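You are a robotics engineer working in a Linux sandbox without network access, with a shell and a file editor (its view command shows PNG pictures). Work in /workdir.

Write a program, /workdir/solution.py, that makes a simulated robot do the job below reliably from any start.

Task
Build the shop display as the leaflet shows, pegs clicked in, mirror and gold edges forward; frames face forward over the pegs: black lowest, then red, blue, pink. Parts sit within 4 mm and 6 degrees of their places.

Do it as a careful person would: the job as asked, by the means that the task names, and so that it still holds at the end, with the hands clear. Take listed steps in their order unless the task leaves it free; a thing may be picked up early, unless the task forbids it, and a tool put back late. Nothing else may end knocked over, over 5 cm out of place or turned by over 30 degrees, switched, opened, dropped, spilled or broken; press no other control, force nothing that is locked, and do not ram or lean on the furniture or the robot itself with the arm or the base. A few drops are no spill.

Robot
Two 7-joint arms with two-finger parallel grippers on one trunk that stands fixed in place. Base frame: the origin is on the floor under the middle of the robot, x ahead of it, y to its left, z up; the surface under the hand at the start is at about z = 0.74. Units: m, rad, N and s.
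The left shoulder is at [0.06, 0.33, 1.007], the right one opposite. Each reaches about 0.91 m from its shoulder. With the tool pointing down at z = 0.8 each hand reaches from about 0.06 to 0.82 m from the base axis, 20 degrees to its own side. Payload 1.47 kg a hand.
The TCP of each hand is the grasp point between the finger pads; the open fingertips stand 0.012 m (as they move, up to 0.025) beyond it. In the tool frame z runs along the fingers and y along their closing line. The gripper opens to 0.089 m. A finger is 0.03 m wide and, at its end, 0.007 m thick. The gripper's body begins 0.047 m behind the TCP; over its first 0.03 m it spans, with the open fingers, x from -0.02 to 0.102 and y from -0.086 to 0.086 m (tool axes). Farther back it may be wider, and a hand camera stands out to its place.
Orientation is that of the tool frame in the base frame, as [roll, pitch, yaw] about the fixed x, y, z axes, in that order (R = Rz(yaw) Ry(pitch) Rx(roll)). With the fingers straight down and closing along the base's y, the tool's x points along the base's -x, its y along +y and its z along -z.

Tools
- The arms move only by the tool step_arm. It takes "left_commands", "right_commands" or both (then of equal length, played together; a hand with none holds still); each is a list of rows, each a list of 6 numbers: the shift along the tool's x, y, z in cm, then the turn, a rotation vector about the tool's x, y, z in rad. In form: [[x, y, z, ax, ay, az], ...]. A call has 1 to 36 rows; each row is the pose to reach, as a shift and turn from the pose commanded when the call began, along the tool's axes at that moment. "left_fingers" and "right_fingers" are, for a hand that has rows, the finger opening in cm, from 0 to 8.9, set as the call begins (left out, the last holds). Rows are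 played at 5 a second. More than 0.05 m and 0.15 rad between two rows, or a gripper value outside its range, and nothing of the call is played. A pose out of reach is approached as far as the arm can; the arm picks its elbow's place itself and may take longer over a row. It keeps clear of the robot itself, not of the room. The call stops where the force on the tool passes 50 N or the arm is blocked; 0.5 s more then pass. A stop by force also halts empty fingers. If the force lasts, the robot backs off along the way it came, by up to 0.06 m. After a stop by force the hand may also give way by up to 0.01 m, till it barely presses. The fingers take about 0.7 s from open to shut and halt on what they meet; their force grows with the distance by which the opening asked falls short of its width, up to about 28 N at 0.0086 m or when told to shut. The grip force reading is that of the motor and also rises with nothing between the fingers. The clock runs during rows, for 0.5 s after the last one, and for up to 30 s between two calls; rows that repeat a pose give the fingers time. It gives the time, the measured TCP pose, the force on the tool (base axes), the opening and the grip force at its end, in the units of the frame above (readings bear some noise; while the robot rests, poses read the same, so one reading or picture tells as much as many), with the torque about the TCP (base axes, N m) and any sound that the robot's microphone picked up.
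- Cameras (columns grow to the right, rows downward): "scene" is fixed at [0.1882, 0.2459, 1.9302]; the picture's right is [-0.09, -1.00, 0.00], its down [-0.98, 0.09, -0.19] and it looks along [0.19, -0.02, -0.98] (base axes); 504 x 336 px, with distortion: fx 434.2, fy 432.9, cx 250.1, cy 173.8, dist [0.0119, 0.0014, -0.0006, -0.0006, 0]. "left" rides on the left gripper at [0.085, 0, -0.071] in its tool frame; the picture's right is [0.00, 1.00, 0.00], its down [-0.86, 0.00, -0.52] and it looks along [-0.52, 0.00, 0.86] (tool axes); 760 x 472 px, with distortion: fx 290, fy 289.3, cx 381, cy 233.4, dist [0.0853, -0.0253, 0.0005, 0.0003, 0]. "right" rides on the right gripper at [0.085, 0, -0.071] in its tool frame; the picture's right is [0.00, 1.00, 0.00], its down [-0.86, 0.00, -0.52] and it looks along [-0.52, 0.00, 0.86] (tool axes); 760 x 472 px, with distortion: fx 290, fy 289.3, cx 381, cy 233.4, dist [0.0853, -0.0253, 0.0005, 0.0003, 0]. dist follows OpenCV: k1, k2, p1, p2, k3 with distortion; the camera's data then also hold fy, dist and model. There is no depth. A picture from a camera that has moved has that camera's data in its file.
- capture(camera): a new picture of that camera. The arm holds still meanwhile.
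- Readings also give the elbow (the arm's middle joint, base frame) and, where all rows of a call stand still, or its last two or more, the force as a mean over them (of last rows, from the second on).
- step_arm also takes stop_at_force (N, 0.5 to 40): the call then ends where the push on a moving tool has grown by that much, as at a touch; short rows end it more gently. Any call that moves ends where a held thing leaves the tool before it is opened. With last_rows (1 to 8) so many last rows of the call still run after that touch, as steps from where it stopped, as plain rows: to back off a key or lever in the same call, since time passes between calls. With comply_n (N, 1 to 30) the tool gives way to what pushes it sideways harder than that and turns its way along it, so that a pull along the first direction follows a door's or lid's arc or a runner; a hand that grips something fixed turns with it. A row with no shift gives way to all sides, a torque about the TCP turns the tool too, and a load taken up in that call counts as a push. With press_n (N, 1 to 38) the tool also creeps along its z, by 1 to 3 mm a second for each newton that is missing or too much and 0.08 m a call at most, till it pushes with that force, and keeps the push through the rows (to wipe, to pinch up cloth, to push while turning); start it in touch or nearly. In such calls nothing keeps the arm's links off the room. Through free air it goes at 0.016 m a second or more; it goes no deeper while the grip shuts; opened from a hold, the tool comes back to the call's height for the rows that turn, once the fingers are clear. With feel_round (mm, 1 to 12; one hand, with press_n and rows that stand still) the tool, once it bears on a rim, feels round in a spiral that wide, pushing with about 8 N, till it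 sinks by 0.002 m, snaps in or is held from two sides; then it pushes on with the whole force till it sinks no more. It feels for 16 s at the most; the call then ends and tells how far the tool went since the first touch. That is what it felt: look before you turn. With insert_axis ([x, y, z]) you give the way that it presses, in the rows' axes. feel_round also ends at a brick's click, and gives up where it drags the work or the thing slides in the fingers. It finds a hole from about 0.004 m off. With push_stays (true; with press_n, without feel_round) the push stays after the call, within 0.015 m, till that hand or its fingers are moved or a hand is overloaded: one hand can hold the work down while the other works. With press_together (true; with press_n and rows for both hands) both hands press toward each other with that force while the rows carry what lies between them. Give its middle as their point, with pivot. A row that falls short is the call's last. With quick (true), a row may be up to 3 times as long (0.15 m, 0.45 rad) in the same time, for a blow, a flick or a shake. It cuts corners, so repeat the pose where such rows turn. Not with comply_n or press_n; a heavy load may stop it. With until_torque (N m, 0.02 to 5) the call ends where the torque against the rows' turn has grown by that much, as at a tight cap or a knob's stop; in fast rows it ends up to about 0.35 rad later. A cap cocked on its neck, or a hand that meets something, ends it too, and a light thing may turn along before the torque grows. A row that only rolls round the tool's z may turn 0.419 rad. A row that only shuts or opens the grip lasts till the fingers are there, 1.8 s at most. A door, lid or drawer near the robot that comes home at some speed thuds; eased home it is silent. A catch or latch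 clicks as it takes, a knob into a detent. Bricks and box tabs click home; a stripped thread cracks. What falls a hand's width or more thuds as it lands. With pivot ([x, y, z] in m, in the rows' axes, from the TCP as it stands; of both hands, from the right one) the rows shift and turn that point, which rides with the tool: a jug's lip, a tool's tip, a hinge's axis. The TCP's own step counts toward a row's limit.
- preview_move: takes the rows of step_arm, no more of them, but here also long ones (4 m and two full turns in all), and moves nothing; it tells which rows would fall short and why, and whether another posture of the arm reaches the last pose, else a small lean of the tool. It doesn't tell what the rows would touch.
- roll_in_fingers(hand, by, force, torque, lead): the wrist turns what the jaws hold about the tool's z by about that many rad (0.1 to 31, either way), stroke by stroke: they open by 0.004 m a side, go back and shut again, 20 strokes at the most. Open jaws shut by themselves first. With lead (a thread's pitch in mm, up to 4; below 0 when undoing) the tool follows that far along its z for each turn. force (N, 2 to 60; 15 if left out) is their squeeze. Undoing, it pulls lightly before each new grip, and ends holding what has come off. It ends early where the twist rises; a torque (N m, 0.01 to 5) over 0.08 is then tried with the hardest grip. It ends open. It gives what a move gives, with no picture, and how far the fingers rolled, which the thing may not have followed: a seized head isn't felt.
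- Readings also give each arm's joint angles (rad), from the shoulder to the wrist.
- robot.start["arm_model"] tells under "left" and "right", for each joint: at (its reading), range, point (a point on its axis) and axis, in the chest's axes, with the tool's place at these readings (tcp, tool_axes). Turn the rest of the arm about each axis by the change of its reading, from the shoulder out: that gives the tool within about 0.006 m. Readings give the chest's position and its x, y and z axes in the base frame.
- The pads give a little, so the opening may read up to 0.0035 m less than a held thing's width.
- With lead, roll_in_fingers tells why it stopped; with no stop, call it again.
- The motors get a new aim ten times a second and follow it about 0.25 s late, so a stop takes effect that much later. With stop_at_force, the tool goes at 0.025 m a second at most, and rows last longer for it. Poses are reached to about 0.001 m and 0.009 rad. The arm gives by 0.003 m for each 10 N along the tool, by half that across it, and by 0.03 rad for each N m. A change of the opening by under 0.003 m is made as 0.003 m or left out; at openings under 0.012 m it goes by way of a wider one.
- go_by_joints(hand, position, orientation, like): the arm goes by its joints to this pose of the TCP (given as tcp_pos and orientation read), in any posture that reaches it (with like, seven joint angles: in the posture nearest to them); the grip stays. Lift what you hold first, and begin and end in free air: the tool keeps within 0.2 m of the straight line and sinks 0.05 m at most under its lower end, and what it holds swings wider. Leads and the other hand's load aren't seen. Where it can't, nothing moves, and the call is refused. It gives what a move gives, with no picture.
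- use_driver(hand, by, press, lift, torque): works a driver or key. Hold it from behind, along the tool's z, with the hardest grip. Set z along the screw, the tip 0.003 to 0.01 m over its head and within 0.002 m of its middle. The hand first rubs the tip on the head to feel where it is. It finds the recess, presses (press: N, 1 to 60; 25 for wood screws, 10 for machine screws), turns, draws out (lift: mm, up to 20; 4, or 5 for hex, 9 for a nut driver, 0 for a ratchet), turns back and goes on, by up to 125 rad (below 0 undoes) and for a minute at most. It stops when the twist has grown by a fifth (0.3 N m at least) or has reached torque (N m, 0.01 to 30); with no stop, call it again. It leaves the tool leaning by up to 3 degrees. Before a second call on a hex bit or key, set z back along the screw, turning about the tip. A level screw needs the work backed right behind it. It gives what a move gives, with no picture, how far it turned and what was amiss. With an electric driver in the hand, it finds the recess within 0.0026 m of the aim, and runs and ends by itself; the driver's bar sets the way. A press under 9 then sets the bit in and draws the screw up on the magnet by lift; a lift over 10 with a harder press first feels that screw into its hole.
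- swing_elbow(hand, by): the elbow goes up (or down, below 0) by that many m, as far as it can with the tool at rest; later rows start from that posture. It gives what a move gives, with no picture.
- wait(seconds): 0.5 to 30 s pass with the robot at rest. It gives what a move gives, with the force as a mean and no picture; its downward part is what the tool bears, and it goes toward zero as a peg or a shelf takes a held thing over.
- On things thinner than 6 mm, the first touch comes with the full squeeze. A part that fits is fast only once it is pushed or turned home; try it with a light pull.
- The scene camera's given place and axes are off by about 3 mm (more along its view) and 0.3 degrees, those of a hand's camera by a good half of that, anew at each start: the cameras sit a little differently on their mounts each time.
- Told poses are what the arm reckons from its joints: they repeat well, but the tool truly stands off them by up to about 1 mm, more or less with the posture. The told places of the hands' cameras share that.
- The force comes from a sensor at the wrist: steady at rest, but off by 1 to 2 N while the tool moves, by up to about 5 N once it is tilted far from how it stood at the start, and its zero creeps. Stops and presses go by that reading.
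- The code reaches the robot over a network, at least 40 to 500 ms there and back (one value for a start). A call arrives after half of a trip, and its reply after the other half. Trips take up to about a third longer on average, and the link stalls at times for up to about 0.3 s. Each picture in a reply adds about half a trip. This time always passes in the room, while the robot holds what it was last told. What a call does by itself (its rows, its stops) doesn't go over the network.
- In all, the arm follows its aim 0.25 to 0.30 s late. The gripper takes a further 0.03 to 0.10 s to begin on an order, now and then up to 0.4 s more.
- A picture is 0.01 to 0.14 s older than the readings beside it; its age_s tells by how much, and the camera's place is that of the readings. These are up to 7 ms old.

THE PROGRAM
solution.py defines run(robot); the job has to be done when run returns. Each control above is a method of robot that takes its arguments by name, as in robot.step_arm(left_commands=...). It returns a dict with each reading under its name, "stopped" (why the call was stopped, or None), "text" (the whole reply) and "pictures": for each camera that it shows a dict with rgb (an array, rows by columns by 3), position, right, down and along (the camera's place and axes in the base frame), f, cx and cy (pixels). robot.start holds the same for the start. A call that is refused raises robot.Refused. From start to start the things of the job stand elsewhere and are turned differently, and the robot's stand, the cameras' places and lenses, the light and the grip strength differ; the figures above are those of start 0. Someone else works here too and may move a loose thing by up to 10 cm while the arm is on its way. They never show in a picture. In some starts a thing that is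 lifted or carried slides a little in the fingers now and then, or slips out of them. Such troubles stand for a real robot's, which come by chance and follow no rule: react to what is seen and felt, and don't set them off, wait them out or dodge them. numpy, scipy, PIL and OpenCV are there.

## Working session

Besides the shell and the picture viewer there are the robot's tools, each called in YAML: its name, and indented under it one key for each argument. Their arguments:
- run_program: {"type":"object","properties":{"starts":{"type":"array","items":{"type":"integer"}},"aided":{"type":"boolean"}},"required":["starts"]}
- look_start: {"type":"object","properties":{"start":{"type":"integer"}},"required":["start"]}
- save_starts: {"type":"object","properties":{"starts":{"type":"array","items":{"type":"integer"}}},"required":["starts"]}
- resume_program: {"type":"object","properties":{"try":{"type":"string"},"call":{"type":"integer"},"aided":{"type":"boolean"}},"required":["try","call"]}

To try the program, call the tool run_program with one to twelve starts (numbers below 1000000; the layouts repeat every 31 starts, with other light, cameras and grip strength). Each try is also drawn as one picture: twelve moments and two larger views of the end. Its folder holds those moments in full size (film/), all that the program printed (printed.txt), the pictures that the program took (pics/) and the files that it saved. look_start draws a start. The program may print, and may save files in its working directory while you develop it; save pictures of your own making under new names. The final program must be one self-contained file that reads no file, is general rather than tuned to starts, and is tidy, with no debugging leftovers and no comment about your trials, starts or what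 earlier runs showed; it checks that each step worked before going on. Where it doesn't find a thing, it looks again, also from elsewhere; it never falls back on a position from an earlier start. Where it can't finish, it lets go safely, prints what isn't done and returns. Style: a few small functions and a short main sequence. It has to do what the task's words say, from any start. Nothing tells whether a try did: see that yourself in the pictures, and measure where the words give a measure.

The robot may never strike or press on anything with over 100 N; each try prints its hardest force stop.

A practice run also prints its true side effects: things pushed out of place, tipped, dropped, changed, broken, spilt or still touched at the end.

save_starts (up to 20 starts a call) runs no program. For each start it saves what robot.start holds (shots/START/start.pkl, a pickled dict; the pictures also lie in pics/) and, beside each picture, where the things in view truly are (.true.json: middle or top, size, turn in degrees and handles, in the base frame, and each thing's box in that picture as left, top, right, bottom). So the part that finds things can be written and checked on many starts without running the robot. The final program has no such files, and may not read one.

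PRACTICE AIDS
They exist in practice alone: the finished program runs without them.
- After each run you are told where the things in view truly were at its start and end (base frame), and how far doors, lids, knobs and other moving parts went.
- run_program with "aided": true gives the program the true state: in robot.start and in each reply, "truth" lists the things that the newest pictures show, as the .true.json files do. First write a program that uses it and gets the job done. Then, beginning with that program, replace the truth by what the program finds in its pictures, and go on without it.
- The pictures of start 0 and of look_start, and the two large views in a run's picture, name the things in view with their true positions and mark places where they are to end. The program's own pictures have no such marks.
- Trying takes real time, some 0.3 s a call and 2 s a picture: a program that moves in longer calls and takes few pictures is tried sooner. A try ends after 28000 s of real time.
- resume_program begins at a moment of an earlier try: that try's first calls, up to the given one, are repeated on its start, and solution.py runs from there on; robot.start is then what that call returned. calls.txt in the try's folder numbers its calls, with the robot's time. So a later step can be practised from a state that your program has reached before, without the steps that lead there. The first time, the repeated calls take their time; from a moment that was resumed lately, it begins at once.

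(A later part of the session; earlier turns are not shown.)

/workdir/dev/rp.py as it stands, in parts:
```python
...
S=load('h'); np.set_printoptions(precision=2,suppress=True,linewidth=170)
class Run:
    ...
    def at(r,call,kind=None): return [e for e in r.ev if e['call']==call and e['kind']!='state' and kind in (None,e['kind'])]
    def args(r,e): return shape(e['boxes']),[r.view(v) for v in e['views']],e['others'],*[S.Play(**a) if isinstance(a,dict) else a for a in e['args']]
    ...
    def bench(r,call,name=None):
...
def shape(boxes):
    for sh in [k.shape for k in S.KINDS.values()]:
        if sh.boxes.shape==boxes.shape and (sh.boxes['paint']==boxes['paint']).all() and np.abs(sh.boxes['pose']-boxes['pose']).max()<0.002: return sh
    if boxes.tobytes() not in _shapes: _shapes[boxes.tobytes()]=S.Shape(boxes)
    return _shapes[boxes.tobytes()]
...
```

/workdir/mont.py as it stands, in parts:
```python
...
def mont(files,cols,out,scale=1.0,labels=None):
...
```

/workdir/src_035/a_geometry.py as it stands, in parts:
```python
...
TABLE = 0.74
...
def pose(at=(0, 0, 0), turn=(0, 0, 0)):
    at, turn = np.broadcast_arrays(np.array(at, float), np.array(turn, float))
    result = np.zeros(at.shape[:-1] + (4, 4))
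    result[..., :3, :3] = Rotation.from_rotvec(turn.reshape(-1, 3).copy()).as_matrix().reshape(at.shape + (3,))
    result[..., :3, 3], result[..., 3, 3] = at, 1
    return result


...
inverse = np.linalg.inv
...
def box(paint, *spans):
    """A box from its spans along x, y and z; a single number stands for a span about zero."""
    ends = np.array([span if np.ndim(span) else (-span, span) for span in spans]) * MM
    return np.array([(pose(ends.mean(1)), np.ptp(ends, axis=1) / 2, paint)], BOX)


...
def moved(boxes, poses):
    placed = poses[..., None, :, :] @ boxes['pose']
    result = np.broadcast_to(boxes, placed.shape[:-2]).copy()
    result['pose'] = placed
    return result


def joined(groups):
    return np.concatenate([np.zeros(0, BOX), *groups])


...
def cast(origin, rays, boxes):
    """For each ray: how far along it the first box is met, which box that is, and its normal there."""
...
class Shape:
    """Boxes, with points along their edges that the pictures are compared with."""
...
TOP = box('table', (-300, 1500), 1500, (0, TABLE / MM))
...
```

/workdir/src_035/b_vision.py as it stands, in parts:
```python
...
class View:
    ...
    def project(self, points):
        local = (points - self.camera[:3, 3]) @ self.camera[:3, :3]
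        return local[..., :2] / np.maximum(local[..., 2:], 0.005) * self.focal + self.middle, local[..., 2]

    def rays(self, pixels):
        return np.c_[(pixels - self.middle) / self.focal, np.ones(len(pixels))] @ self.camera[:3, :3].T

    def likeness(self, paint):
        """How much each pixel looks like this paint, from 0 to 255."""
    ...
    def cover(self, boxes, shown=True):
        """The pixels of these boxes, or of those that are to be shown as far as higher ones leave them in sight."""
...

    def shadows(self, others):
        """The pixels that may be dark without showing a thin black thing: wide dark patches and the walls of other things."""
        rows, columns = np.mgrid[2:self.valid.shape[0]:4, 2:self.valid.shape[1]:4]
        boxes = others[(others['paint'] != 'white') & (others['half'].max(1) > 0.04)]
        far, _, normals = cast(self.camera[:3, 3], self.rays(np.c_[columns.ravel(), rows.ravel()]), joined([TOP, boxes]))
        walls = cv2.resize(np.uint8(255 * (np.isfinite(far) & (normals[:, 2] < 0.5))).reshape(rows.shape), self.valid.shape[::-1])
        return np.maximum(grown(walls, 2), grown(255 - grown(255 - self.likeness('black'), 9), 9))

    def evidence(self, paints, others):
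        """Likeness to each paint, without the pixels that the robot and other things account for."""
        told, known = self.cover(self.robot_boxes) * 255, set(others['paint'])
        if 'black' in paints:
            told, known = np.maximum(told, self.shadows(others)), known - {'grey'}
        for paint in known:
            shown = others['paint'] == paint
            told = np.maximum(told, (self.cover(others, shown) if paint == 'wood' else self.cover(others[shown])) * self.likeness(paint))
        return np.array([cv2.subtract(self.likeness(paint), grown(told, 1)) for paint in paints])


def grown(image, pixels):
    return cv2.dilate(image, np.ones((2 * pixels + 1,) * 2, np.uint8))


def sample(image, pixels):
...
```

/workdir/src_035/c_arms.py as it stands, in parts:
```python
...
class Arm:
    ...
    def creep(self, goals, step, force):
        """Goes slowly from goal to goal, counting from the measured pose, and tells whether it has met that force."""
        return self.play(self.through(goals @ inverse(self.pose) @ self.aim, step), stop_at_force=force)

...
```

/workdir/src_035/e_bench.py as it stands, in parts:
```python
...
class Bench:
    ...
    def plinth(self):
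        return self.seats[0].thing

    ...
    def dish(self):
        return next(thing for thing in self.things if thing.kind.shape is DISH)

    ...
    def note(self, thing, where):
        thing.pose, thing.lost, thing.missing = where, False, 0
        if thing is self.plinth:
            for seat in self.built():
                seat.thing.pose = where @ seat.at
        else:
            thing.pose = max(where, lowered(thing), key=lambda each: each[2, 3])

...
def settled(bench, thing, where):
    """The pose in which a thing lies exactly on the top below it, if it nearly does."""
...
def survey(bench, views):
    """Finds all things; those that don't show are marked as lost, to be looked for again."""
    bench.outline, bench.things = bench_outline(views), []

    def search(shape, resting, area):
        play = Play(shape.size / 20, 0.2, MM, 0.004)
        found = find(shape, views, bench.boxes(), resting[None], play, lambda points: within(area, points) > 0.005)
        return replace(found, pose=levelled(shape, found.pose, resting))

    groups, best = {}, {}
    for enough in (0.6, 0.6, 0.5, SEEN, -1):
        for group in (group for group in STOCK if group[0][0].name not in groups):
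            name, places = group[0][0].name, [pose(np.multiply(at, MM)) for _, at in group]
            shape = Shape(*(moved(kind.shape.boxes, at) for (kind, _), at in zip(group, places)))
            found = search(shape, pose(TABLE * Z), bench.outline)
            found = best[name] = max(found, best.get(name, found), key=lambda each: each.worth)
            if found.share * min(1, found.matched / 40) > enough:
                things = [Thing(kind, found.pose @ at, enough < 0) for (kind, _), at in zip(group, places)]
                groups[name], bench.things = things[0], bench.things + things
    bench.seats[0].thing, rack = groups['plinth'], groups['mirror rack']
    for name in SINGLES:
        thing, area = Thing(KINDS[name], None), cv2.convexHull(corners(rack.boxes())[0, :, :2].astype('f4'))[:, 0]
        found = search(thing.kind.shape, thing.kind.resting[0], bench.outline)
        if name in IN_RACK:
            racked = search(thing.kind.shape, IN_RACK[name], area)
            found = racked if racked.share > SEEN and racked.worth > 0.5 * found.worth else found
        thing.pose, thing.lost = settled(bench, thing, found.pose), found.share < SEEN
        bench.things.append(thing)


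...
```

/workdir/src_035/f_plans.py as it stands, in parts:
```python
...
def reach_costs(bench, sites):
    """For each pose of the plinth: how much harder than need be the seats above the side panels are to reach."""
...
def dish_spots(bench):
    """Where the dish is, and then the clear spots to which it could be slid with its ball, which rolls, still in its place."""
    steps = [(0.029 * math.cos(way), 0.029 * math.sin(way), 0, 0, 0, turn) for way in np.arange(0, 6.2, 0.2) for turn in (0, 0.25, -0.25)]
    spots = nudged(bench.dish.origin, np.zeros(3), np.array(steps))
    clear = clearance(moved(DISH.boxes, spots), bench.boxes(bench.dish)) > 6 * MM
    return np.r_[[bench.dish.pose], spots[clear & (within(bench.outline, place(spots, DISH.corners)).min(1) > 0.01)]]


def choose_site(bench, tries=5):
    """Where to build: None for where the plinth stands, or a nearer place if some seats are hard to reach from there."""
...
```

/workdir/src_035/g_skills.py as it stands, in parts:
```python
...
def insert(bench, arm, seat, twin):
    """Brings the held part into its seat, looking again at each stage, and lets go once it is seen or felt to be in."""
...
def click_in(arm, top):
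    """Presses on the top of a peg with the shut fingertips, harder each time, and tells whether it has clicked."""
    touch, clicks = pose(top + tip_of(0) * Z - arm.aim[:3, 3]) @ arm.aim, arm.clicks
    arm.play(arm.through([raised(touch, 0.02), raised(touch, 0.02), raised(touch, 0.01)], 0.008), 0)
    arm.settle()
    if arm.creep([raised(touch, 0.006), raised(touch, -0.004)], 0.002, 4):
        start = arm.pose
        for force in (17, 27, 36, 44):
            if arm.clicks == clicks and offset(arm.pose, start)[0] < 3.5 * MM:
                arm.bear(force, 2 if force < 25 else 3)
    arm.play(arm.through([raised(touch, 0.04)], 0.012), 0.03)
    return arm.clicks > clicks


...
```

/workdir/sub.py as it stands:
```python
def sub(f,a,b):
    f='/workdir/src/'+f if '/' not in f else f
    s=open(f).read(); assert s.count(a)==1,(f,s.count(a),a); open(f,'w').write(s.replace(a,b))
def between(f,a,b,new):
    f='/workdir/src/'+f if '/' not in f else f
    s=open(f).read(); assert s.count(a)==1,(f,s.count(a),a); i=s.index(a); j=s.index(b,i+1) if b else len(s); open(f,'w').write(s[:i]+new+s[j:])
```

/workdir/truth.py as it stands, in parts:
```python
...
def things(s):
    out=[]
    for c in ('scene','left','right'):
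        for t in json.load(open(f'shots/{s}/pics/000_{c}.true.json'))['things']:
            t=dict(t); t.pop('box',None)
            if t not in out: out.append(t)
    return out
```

View /workdir/view/a.png

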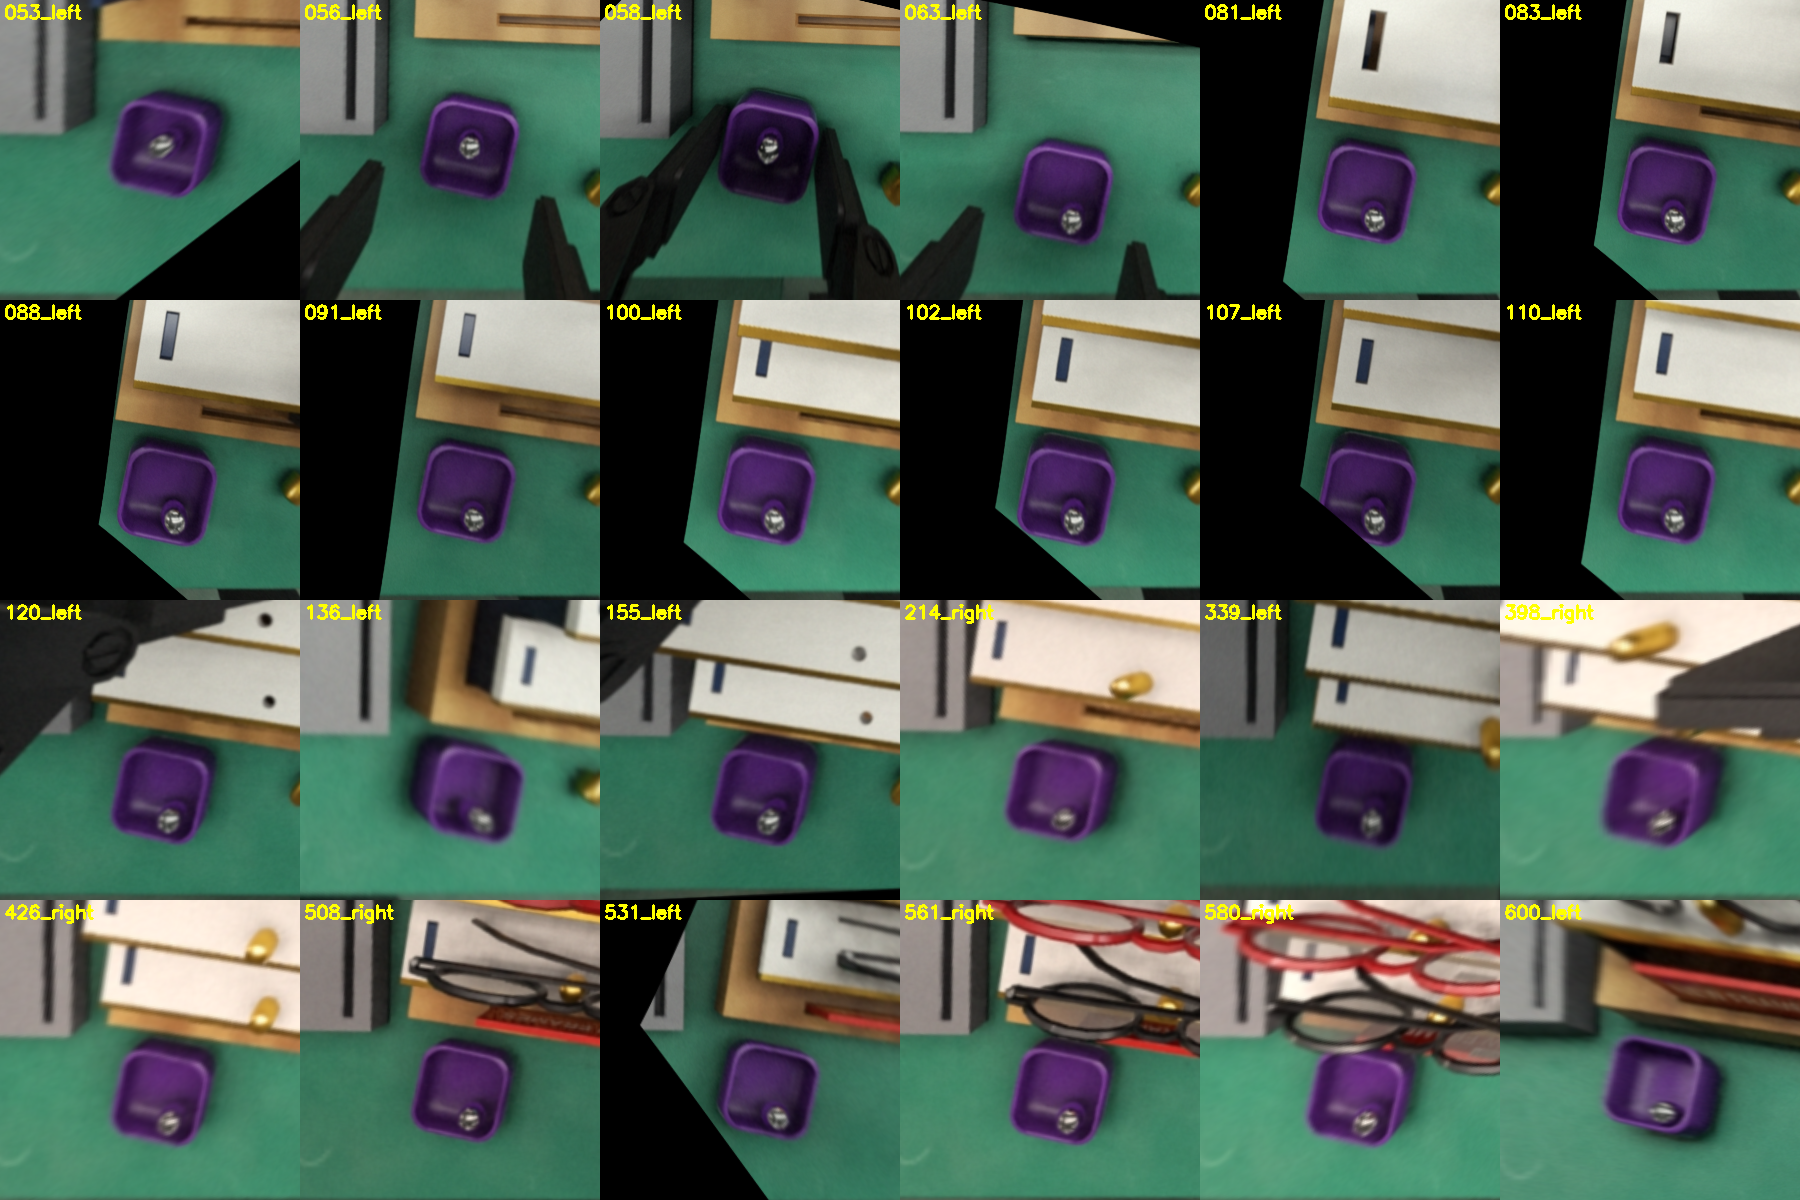

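```bash
cd /workdir; cat > /tmp/e3.py <<'E'
from sub import *
sub('g_skills.py','''        start = arm.pose
        arm.creep([motion @ arm.aim], 0.004, 16)
        bench.note(thing, arm.pose @ inverse(start) @ thing.pose)''','''        grip = inverse(arm.pose) @ thing.pose
        arm.creep([motion @ arm.aim], 0.004, 16)
        bench.note(thing, arm.pose @ grip)''')
sub('f_plans.py','(0.029 * math.cos(way), 0.029 * math.sin(way),','(0.022 * math.cos(way), 0.022 * math.sin(way),')
E
PYTHONPATH=/workdir python /tmp/e3.py; cat > /tmp/t4.py <<'E'
import sys; sys.path.insert(0,'/workdir/dev')
from rp import *
for name,call in (('035_171',53),('034_140',60)):
    r=Run(name); e=[e for e in r.ev if e['kind']=='state' and e['name']=='prepare']; print([x['call'] for x in e])
    B=r.bench(e[1]['call'],'prepare'); B.dish.origin=B.dish.pose
    here=S.settled(B,B.plinth,B.plinth.pose); print('stay',S.reach_costs(B,here[None]))
    for k in range(2):
        B.site=None; s=S.choose_site(B); print(None if s is None else (s[:3,3]*1000,np.degrees(np.arctan2(s[1,0],s[0,0])),S.reach_costs(B,s[None])))
E
OMP_NUM_THREADS=1 python /tmp/t4.py & (cd /workdir; python dev/lg.py 035_180 370 470 2 | cut -c1-160 | grep -v "park\|move\|look_at" | head -70); wait
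```

```text
373    TROUBLE the black frame slipped out of the fingers
373 empty_hands
373 seek black frame@(587 226 776)
377  search_round black frame@(587 226 776) 0.16
377   find share 0.37 of 501
377   find share 0.37 of 424
377   find share 0.32 of 527
377   find share 0.30 of 561
377   find share 0.45 of 388
377   find share 0.39 of 374
377   find share 0.44 of 376
377   find share 0.43 of 442
377   find share 0.36 of 516 =  0.43 (589 115 732) yaw 7.1 tilt 19.2
381  measure black frame@(587 226 776) (589 115 732) yaw 7.1 tilt 19.2
381  search_round black frame@(587 226 776) 0.16
381   find share 0.19 of 1021
381   find share 0.20 of 991
381   find share 0.19 of 948
381   find share 0.23 of 823
381   find share 0.20 of 1130
381   find share 0.23 of 1067
381   find share 0.21 of 1001
381   find share 0.19 of 1069
381   find share 0.21 of 946 =  0.23 (602 113 746) yaw 3.8 tilt 9.7
385  measure black frame@(587 226 776) (602 113 746) yaw 3.8 tilt 9.7
385  overview
399   straighten left
403   straighten left
406  search_round black frame@(587 226 776) 2
406   find share 0.19 of 1690
406   find share 0.29 of 1060
406   find share 0.20 of 1125
406   find share 0.24 of 970
406   find share 0.23 of 1332
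406   find share 0.25 of 993
406   find share 0.19 of 1413
406   find share 0.27 of 963
406   find share 0.22 of 1163 =  0.29 (600 427 782) yaw -4.1 tilt 138.6
410  measure black frame@(587 226 776) (600 427 782) yaw -4.1 tilt 138.6
410  search_round black frame@(587 226 776) 2
410   find share 0.16 of 2232
410   find share 0.60 of 510
410   find share 0.21 of 1528
410   find share 0.56 of 535
410   find share 0.28 of 1006
410   find share 0.25 of 1285
410   find share 0.57 of 599
410   find share 0.20 of 1774
410   find share 0.70 of 316 =  0.28 (650 459 774) yaw 20.4 tilt 139.9
414  measure black frame@(587 226 776) (650 459 774) yaw 20.4 tilt 139.9
418  search_round black frame@(587 226 776) 0.3
418   find share 0.25 of 572
418   find share 0.49 of 258
418   find share 0.36 of 314
418   find share 0.66 of 184
418   find share 0.33 of 351
418   find share 0.30 of 517
418   find share 0.31 of 378
418   find share 0.40 of 286
418   find share 0.31 of 516 =  0.66 (600 371 798) yaw -7.5 tilt 143.4
422  measure black frame@(587 226 776) (600 371 798) yaw -7.5 tilt 143.4
422  search_round black frame@(587 226 776) 0.3
422   find share 0.12 of 1147
422   find share 0.23 of 940
422   find share 0.23 of 848
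422   find share 0.30 of 617
422   find share 0.23 of 872
422   find share 0.29 of 522
422   find share 0.29 of 570
422   find share 0.22 of 749
[18, 53]
stay [inf]
(array([666.32, 163.89, 740.  ]), np.float64(-100.15545570751647), array([8.3]))
(array([665.45, 161.35, 740.  ]), np.float64(-100.19588097064573), array([8.03]))
[19, 58]
stay [inf]
(array([659.48, 154.99, 740.  ]), np.float64(-101.83697986465626), array([6.45]))
(array([661.67, 158.41, 740.  ]), np.float64(-101.51121680572439), array([6.95]))
```

```bash
cd /workdir; sed -i 's/(0.022 \* math.cos(way), 0.022 \* math.sin(way),/(0.024 * math.cos(way), 0.024 * math.sin(way),/' src/f_plans.py; cat > /tmp/t5.py <<'E'
import sys; sys.path.insert(0,'/workdir/dev')
from rp import *
r=Run('035_180'); ims=[];lab=[]; seen=set(); c=np.array([0.479,0.258,0.803])
for call in (377,381,406,418):
    e=r.at(call,'find')[0]; sh,vs,others,*_=r.args(e)
    for v,raw in zip(vs,e['views']):
        if raw[0] in seen: continue
        seen.add(raw[0]); px,d=v.project(c)
        if d>0.05 and 0<px[0]<760 and 0<px[1]<472:
            R=int(0.085*290/d); a=np.clip(px-R,0,None).astype(int); b=(px+R).astype(int)
            ev=v.evidence(['black'],others)[0]; like=v.likeness('black')
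            for im in (v.rgb[...,::-1],np.dstack([ev,ev,like])):
                im=im[a[1]:b[1],a[0]:b[0]]; s=300/max(im.shape[:2]); ims.append(cv2.resize(np.ascontiguousarray(im),None,fx=s,fy=s,interpolation=cv2.INTER_CUBIC)); lab.append(raw[0])
print(len(ims)); mont(ims[:24],6,'view/a.png',labels=lab[:24])
E
OMP_NUM_THREADS=1 python /tmp/t5.py
```

```text
22
```

View /workdir/view/a.png

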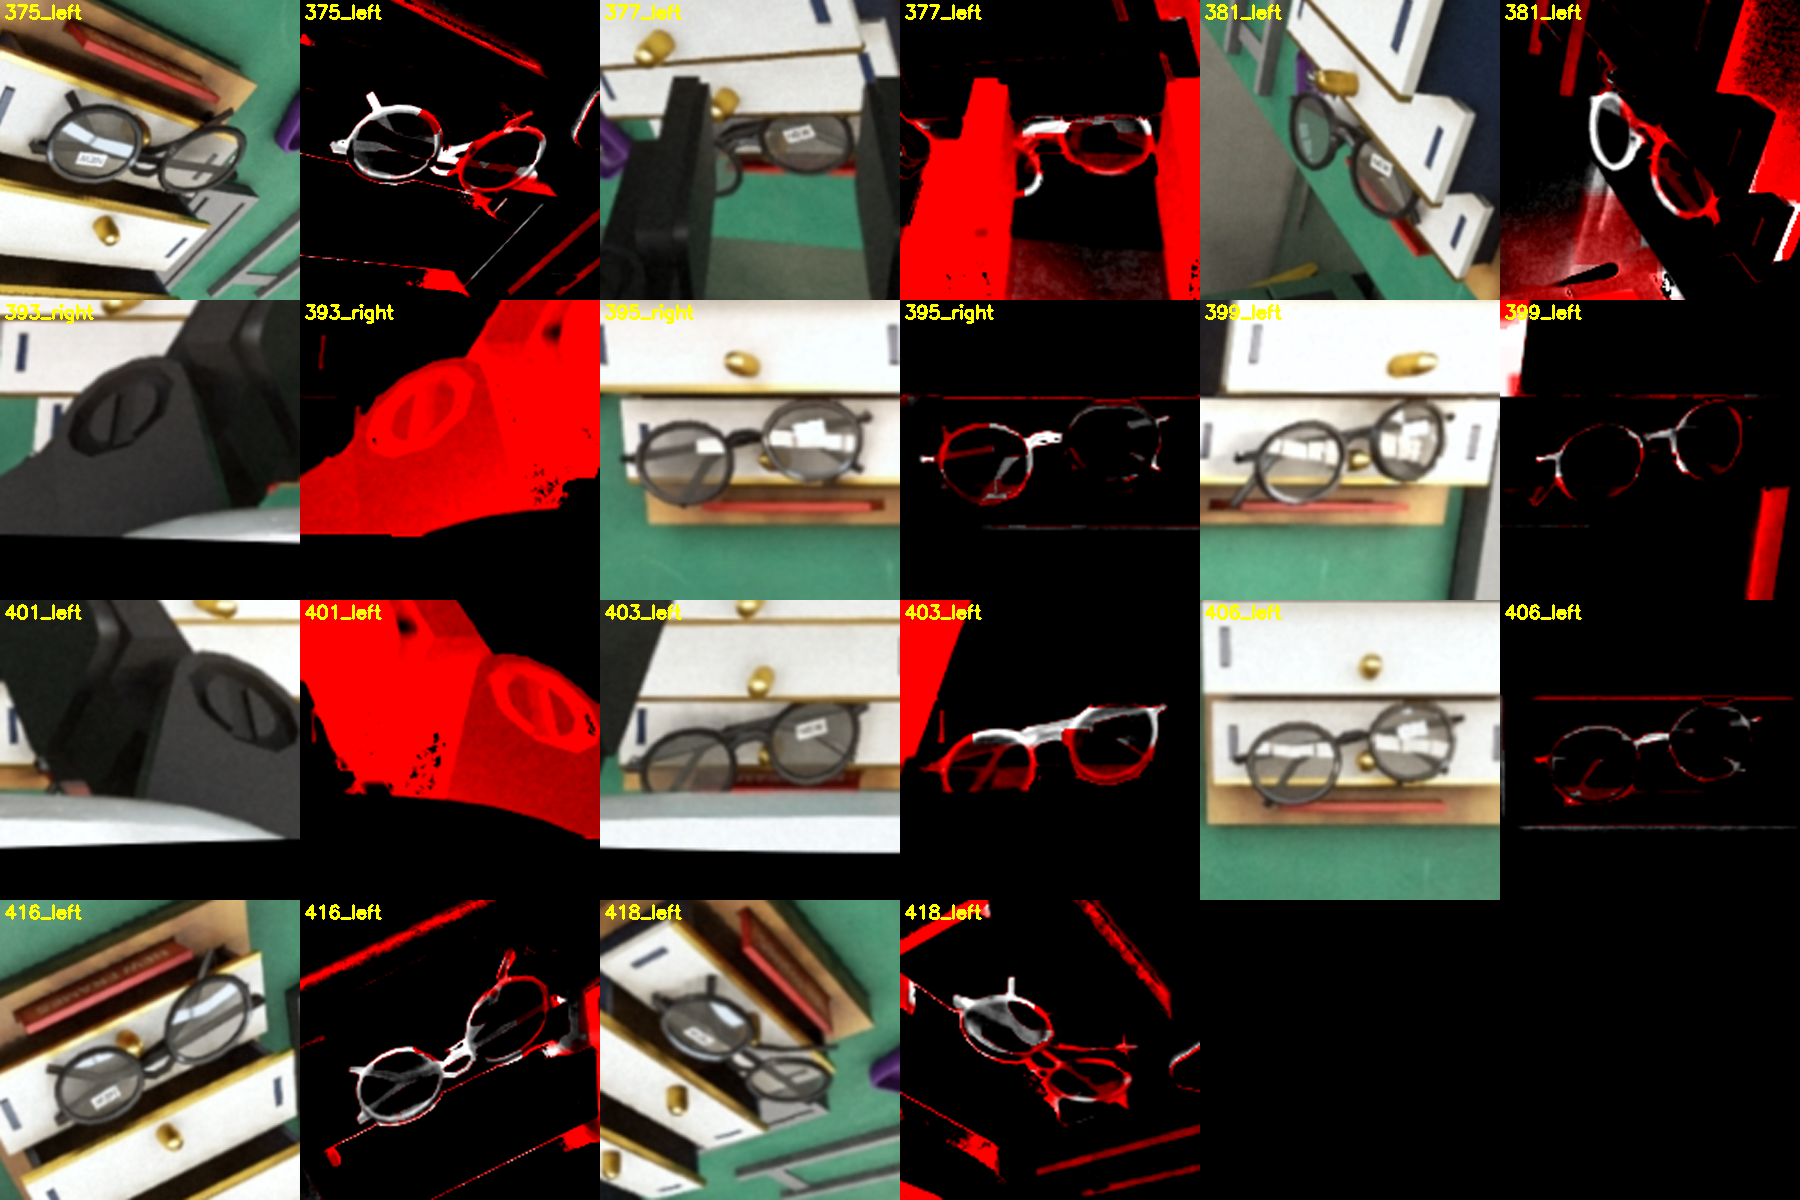

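```bash
cd /workdir; sed -n 150,224p src/a_geometry.py; cat > /tmp/t6.py <<'E'
import sys; sys.path.insert(0,'/workdir/dev')
from rp import *
r=Run('035_180'); ims=[];lab=[]
for call in (377,418):
    e=r.at(call,'find')[0]; sh,vs,others,*_=r.args(e)
    for v,raw in list(zip(vs,e['views']))[:2]:
        ev=v.evidence(['black'],others)[0]; like=v.likeness('black')
        ims+= [v.rgb[...,::-1].copy(),np.dstack([ev,ev,like])]; lab+=[raw[0]]*2
mont(ims,2,'view/a.png',labels=lab)
E
OMP_NUM_THREADS=1 python /tmp/t6.py; grep -c "seek black" runs/03[0-5]_*/log.txt runs/029*/log.txt runs/02[5-8]*/log.txt | grep -v ":0"
```

```text
        edges = []
        for frame, half, paint in self.boxes:
            for axis in np.flatnonzero(half > 1.9 * MM):
                count = math.ceil(math.sqrt(half[axis] / self.size * 250))
                along = np.outer((np.arange(count) + 0.5) / count * 2 - 1, frame[:3, axis] * half[axis])
                for signs in SIGNS[SIGNS[:, axis] > 0] * (np.arange(3) != axis):
                    inward = -frame[:3, :3] @ (signs * np.minimum(half, self.size / 30))
                    edges += [(point, frame[:3, axis], frame[:3, :3] @ signs, inward, paint)
                              for point in place(frame, signs * half) + along]
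        edges = np.array(edges, [(name, float, 3) for name in ('at', 'along', 'out', 'in')] + [('paint', 'U8')])
        local = place(inverse(self.boxes['pose']), edges['at'] + 0.2 * MM * edges['out'])
        self.edges = RANDOM.permutation(edges[~(np.abs(local) < self.boxes['half'][:, None]).all(2).any(0)])


# ---------------------------------------------------------------- the parts
# Axes as in the finished display: x to the viewer's right, y to the back, z up, from the middle of the foot.

def side_panel():
    treads = [box('navy', 2.5, (50 * k - 111, 50 * k - 61), (0, 34 + 28 * k)) for k in range(4)]
    tabs = [box('navy', 2.5, (50 * k - 96, 50 * k - 76), (34 + 28 * k, 39 + 28 * k)) for k in range(4)]
    prongs = [box('navy', 2.5, span, (116, 150)) for span in ((89, 97.5), (102.5, 111))]
    return Shape(*treads, *tabs, box('navy', 2.5, (89, 111), (0, 116)), *prongs)


def spectacles(paint):
    angles = np.linspace(0, 2 * math.pi, 13)
    rim = np.c_[34.4 + 25.1 * np.cos(angles), -1.4 + 1.9 * np.cos(angles), 23.3 + 21.6 * np.sin(angles)]
    front = ((rim, 2.5), ([(0, -4.2, 34.8), (10, -3.1, 32.1)], 2.9), ([(57, 0.4, 31.4), (68, 3.6, 31.4)], 4.3))
    inner = [(-66, 6.2, 32.4), (15.9, 6.4, 32.3), (32, 6.6, 25.3), (55.7, 6.4, 2)]
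    outer = [(66, 6.2, 32.4), (-15.7, 17.8, 32.3), (-31, 20.1, 25.3), (-54.6, 23.3, 2)]
    return Shape(*(wire(paint, np.multiply(points, (side, 1, 1)), 3.6, wide) for side in (-1, 1) for points, wide in front),
                 wire(paint, inner, 2, 3.8), wire(paint, outer, 2, 3.8))


PLINTH = Shape(box('wood', 98, 128, (0, 17.5)), box('shade', 50.3, (-118.3, -113.7), (17.5, 17.6)),
               *(box('shade', (x - 2.8, x + 2.8), (-102.3, 120.3), (17.5, 17.6)) for x in (-78, 78)),
               *(box('wood', span, 128, (17.5, 20)) for span in ((-98, -90), (90, 98))),
               *(box('wood', 98, span, (17.5, 20)) for span in ((-128, -124), (124, 128))))
PANEL = side_panel()
SHELF = Shape(box('white', 90, (-20, 24), (0, 5)), box('gold', 90, (-24, -20), (0, 5)),
              box('shade', 2.7, (-13.7, -8.3), (-0.1, 5.1)),
              *(box('shade', (x - 2.9, x + 2.9), 10.4, (-0.1, 5.1)) for x in (-78, 78)))
PEG = Shape(cylinder('gold', 3, (0, 5)), cylinder('gold', 6.5, (5, 17), 12), cylinder('gold', 5, (16.8, 20.8)))
MIRROR = Shape(box('white', 90, 2, (0, 100)), box('white', 30, 2, (100, 112)), box('glass', 71, (-2.1, -2), (16, 94)))
HEADER = Shape(box('teal', 75, 6, (0, 40)))
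PLATE = Shape(box('red', 50, 2, (0, 34)))
FRAMES = {paint: spectacles(paint) for paint in ('black', 'red', 'blue', 'pink')}

TOP = box('table', (-300, 1500), 1500, (0, TABLE / MM))
RAILS = Shape(*(box('grey', (x - 6, x + 6), 150, (0, 12)) for x in (-50, 50)))
PANEL_RACK = Shape(box('grey', 37, 120, (0, 17)))
MIRROR_RACK = Shape(box('grey', (-200, 100), (-87, 13), (0, 17)))
DISH = Shape(box('purple', 25, 25, (0, 15)))
CARTON = Shape(box('card', 80, 55, (0, 90)))
LEAFLET = Shape(moved(box('white', 212, (0, 4), (0, 300)), pose(turn=-0.496 * X)))


def tip_of(opening):
    """How far the fingertips stand beyond the TCP."""
    return -0.0305 + math.sqrt(0.055 ** 2 - (opening / 2 - 0.009) ** 2)


def fingers(opening, pieces=((14.8, 7.5, 17.5, 0), (14.8, 8.5, 38, 17.5))):
    """Pairs of boxes, each so wide, so thick from the pad outward, and from so far to so far behind the tip."""
    tip, pad = tip_of(opening) / MM, opening / 2 / MM
    return joined(box('black', wide, sorted((side * pad, side * (pad + thick))), (tip - far, tip - near))
                  for wide, thick, far, near in pieces for side in (-1, 1))


def gripper(opening):
    """Fingers, knuckles, body and camera in the tool frame."""
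    knuckles = (7.5, 55 - 0.11 * opening / MM, 107, 62)
    return joined([fingers(opening, ((14.8, 7.5, 38, 0), (10, 15, 38, 12), (15, 23, 54, 38), (15, 33, 72, 54), knuckles)),
                   box('white', (-22, 28), 52, (-85, -47)), box('white', (-55, 38), 50, (-160, -85)),
                   box('black', (28, 105), 17, (-110, -58))])
runs/031_start64/log.txt:4
runs/031_start69/log.txt:6
runs/031_start76/log.txt:2
runs/031_start88/log.txt:3
runs/032_start109/log.txt:5
runs/032_start96/log.txt:1
runs/034_start140/log.txt:6
runs/035_start180/log.txt:5
runs/029_start57/log.txt:1
runs/026_start19/log.txt:1
runs/026_start21/log.txt:1
runs/026_start23/log.txt:3
runs/026_start24/log.txt:2
runs/026_start26/log.txt:1
runs/026_start6/log.txt:4
```

View /workdir/view/a.png

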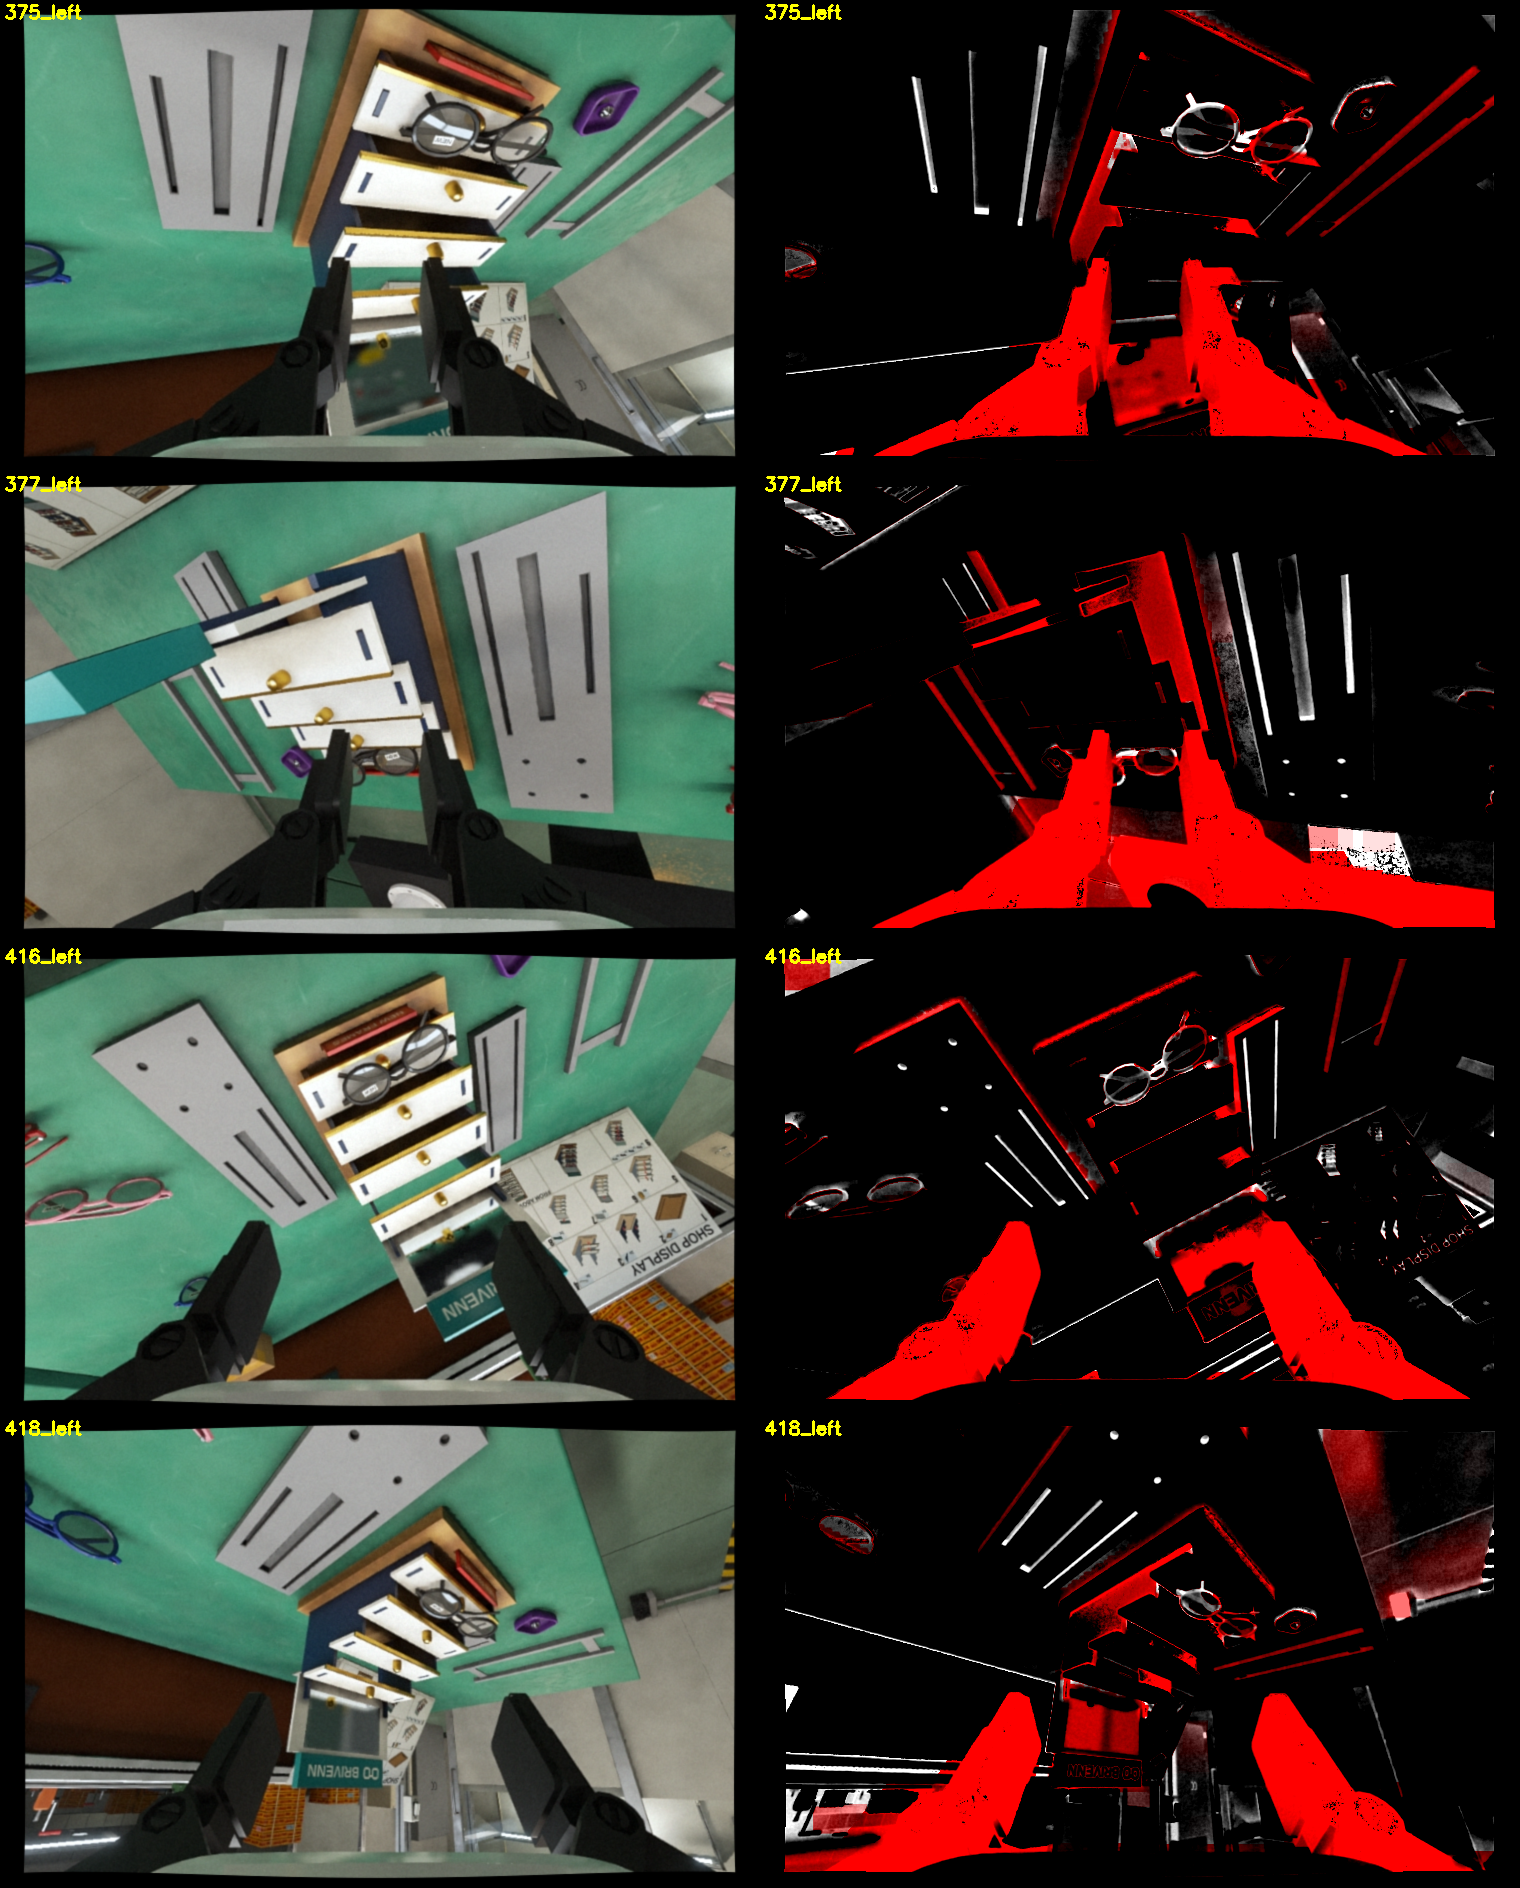

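```bash
cd /workdir; cat dev/sr2.py; cat > /tmp/e4.py <<'E'
from sub import *
sub('a_geometry.py',"PANEL_RACK = Shape(box('grey', 37, 120, (0, 17)))","PANEL_RACK = Shape(box('grey', 37, 120, (0, 17)), *(box('groove', (x - 4, x + 4), 113, (16.9, 17)) for x in (-24, 24)))")
sub('a_geometry.py',"MIRROR_RACK = Shape(box('grey', (-200, 100), (-87, 13), (0, 17)))","""MIRROR_RACK = Shape(box('grey', (-200, 100), (-87, 13), (0, 17)),
                    *(box('groove', long, span, (16.9, 17)) for long, span in ((92, 3.5), (77, (-43.5, -28.5)), (52, (-75.5, -68.5)))))""")
sub('e_bench.py',"""            shape = Shape(*(moved(kind.shape.boxes, at) for (kind, _), at in zip(group, places)))
            found = search(shape, pose(TABLE * Z), bench.outline)""","""            boxes = joined(moved(kind.shape.boxes, at) for (kind, _), at in zip(group, places))
            found = search(Shape(boxes[boxes['paint'] != 'groove']), pose(TABLE * Z), bench.outline)""")
between('b_vision.py','    def shadows(self, others):','def grown(','''    def shadows(self, others):
        """The pixels that may be dark without showing a thin black thing: wide dark patches, and the walls and grooves of other things."""
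        rows, columns = np.mgrid[2:self.valid.shape[0]:4, 2:self.valid.shape[1]:4]
        boxes = joined([TOP, others[(others['half'].max(1) > 0.04) | (others['paint'] == 'navy')]])
        far, which, normals = cast(self.camera[:3, 3], self.rays(np.c_[columns.ravel(), rows.ravel()]), boxes)
        walls = np.isfinite(far) & (normals[:, 2] < 0.5) & (boxes['paint'][which] != 'white')
        walls = grown(cv2.resize(np.uint8(255 * walls).reshape(rows.shape), self.valid.shape[::-1]), 2)
        patches = grown(255 - grown(255 - self.likeness('black'), 9), 9)
        return np.max([walls, patches, 255 * self.cover(others[others['paint'] == 'groove'])], 0)

    def evidence(self, paints, others):
        """Likeness to each paint, without the pixels that the robot and other things account for."""
        told, known, black = self.cover(self.robot_boxes) * 255, set(others['paint']) - {'groove'}, 'black' in paints
        if black:
            told, known = np.maximum(told, self.shadows(others)), known - {'grey'}
        for paint in known:
            shown = others['paint'] == paint
            covered = self.cover(others, shown) if black or paint == 'wood' else self.cover(others[shown])
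            told = np.maximum(told, covered * self.likeness(paint))
        return np.array([cv2.subtract(self.likeness(paint), grown(told, 1)) for paint in paints])


''')
E
PYTHONPATH=/workdir python /tmp/e4.py; cat > /tmp/t6.py <<'E'
import sys; sys.path.insert(0,'/workdir/dev')
from rp import *
r=Run('035_180'); ims=[];lab=[]
B=r.bench(373,'seek'); t=[t for t in B.things if t.kind.name=='black frame'][0]; others=B.boxes(t)
for call in (377,418):
    e=r.at(call,'find')[0]; sh,vs,_,*_=r.args(e)
    for v,raw in list(zip(vs,e['views']))[:2]:
        t0=time.time(); ev=v.evidence(['black'],others)[0]; like=v.likeness('black'); print(time.time()-t0)
        ims+= [np.dstack([ev,ev,like])]; lab+=[raw[0]]
mont(ims,2,'view/a.png',labels=lab)
E
OMP_NUM_THREADS=1 python /tmp/t6.py
```

```text
from sr import *
f0=S.find; log=[]
def spy(*a):
    t0=time.time(); r=f0(*a); log.append((a[3] is None,r,time.time()-t0)); return r
S.find=spy
for name,call,kind,at in cases(sys.argv[1]):
    if not any(k in kind for k in sys.argv[2].split(',')): continue
    B,t,views,near,truth=load_case(name,call,kind,at); out=''
    for vs in (views,views+near):
        log.clear(); f=S.search_round(B,t,vs,0.16,[]); f2=S.search_round(B,t,vs,0.16,[])
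        ok=lambda r: err(t,r.pose,truth)<6 and r.share>0.45
        out+=f' | {f.share:.2f}/{err(t,f.pose,truth):3.0f} {f2.share:.2f}/{err(t,f2.pose,truth):3.0f} old {sum(ok(r) for a,r,_ in log if not a)}/8 new {sum(ok(r) for a,r,_ in log if a)}/10 {np.mean([x for a,_,x in log if a]):.1f}s'
    print(f'{name:7s}',call,f'{kind:12s}',out,flush=True)
0.08905482292175293
0.04777097702026367
0.0506894588470459
0.042943477630615234
```

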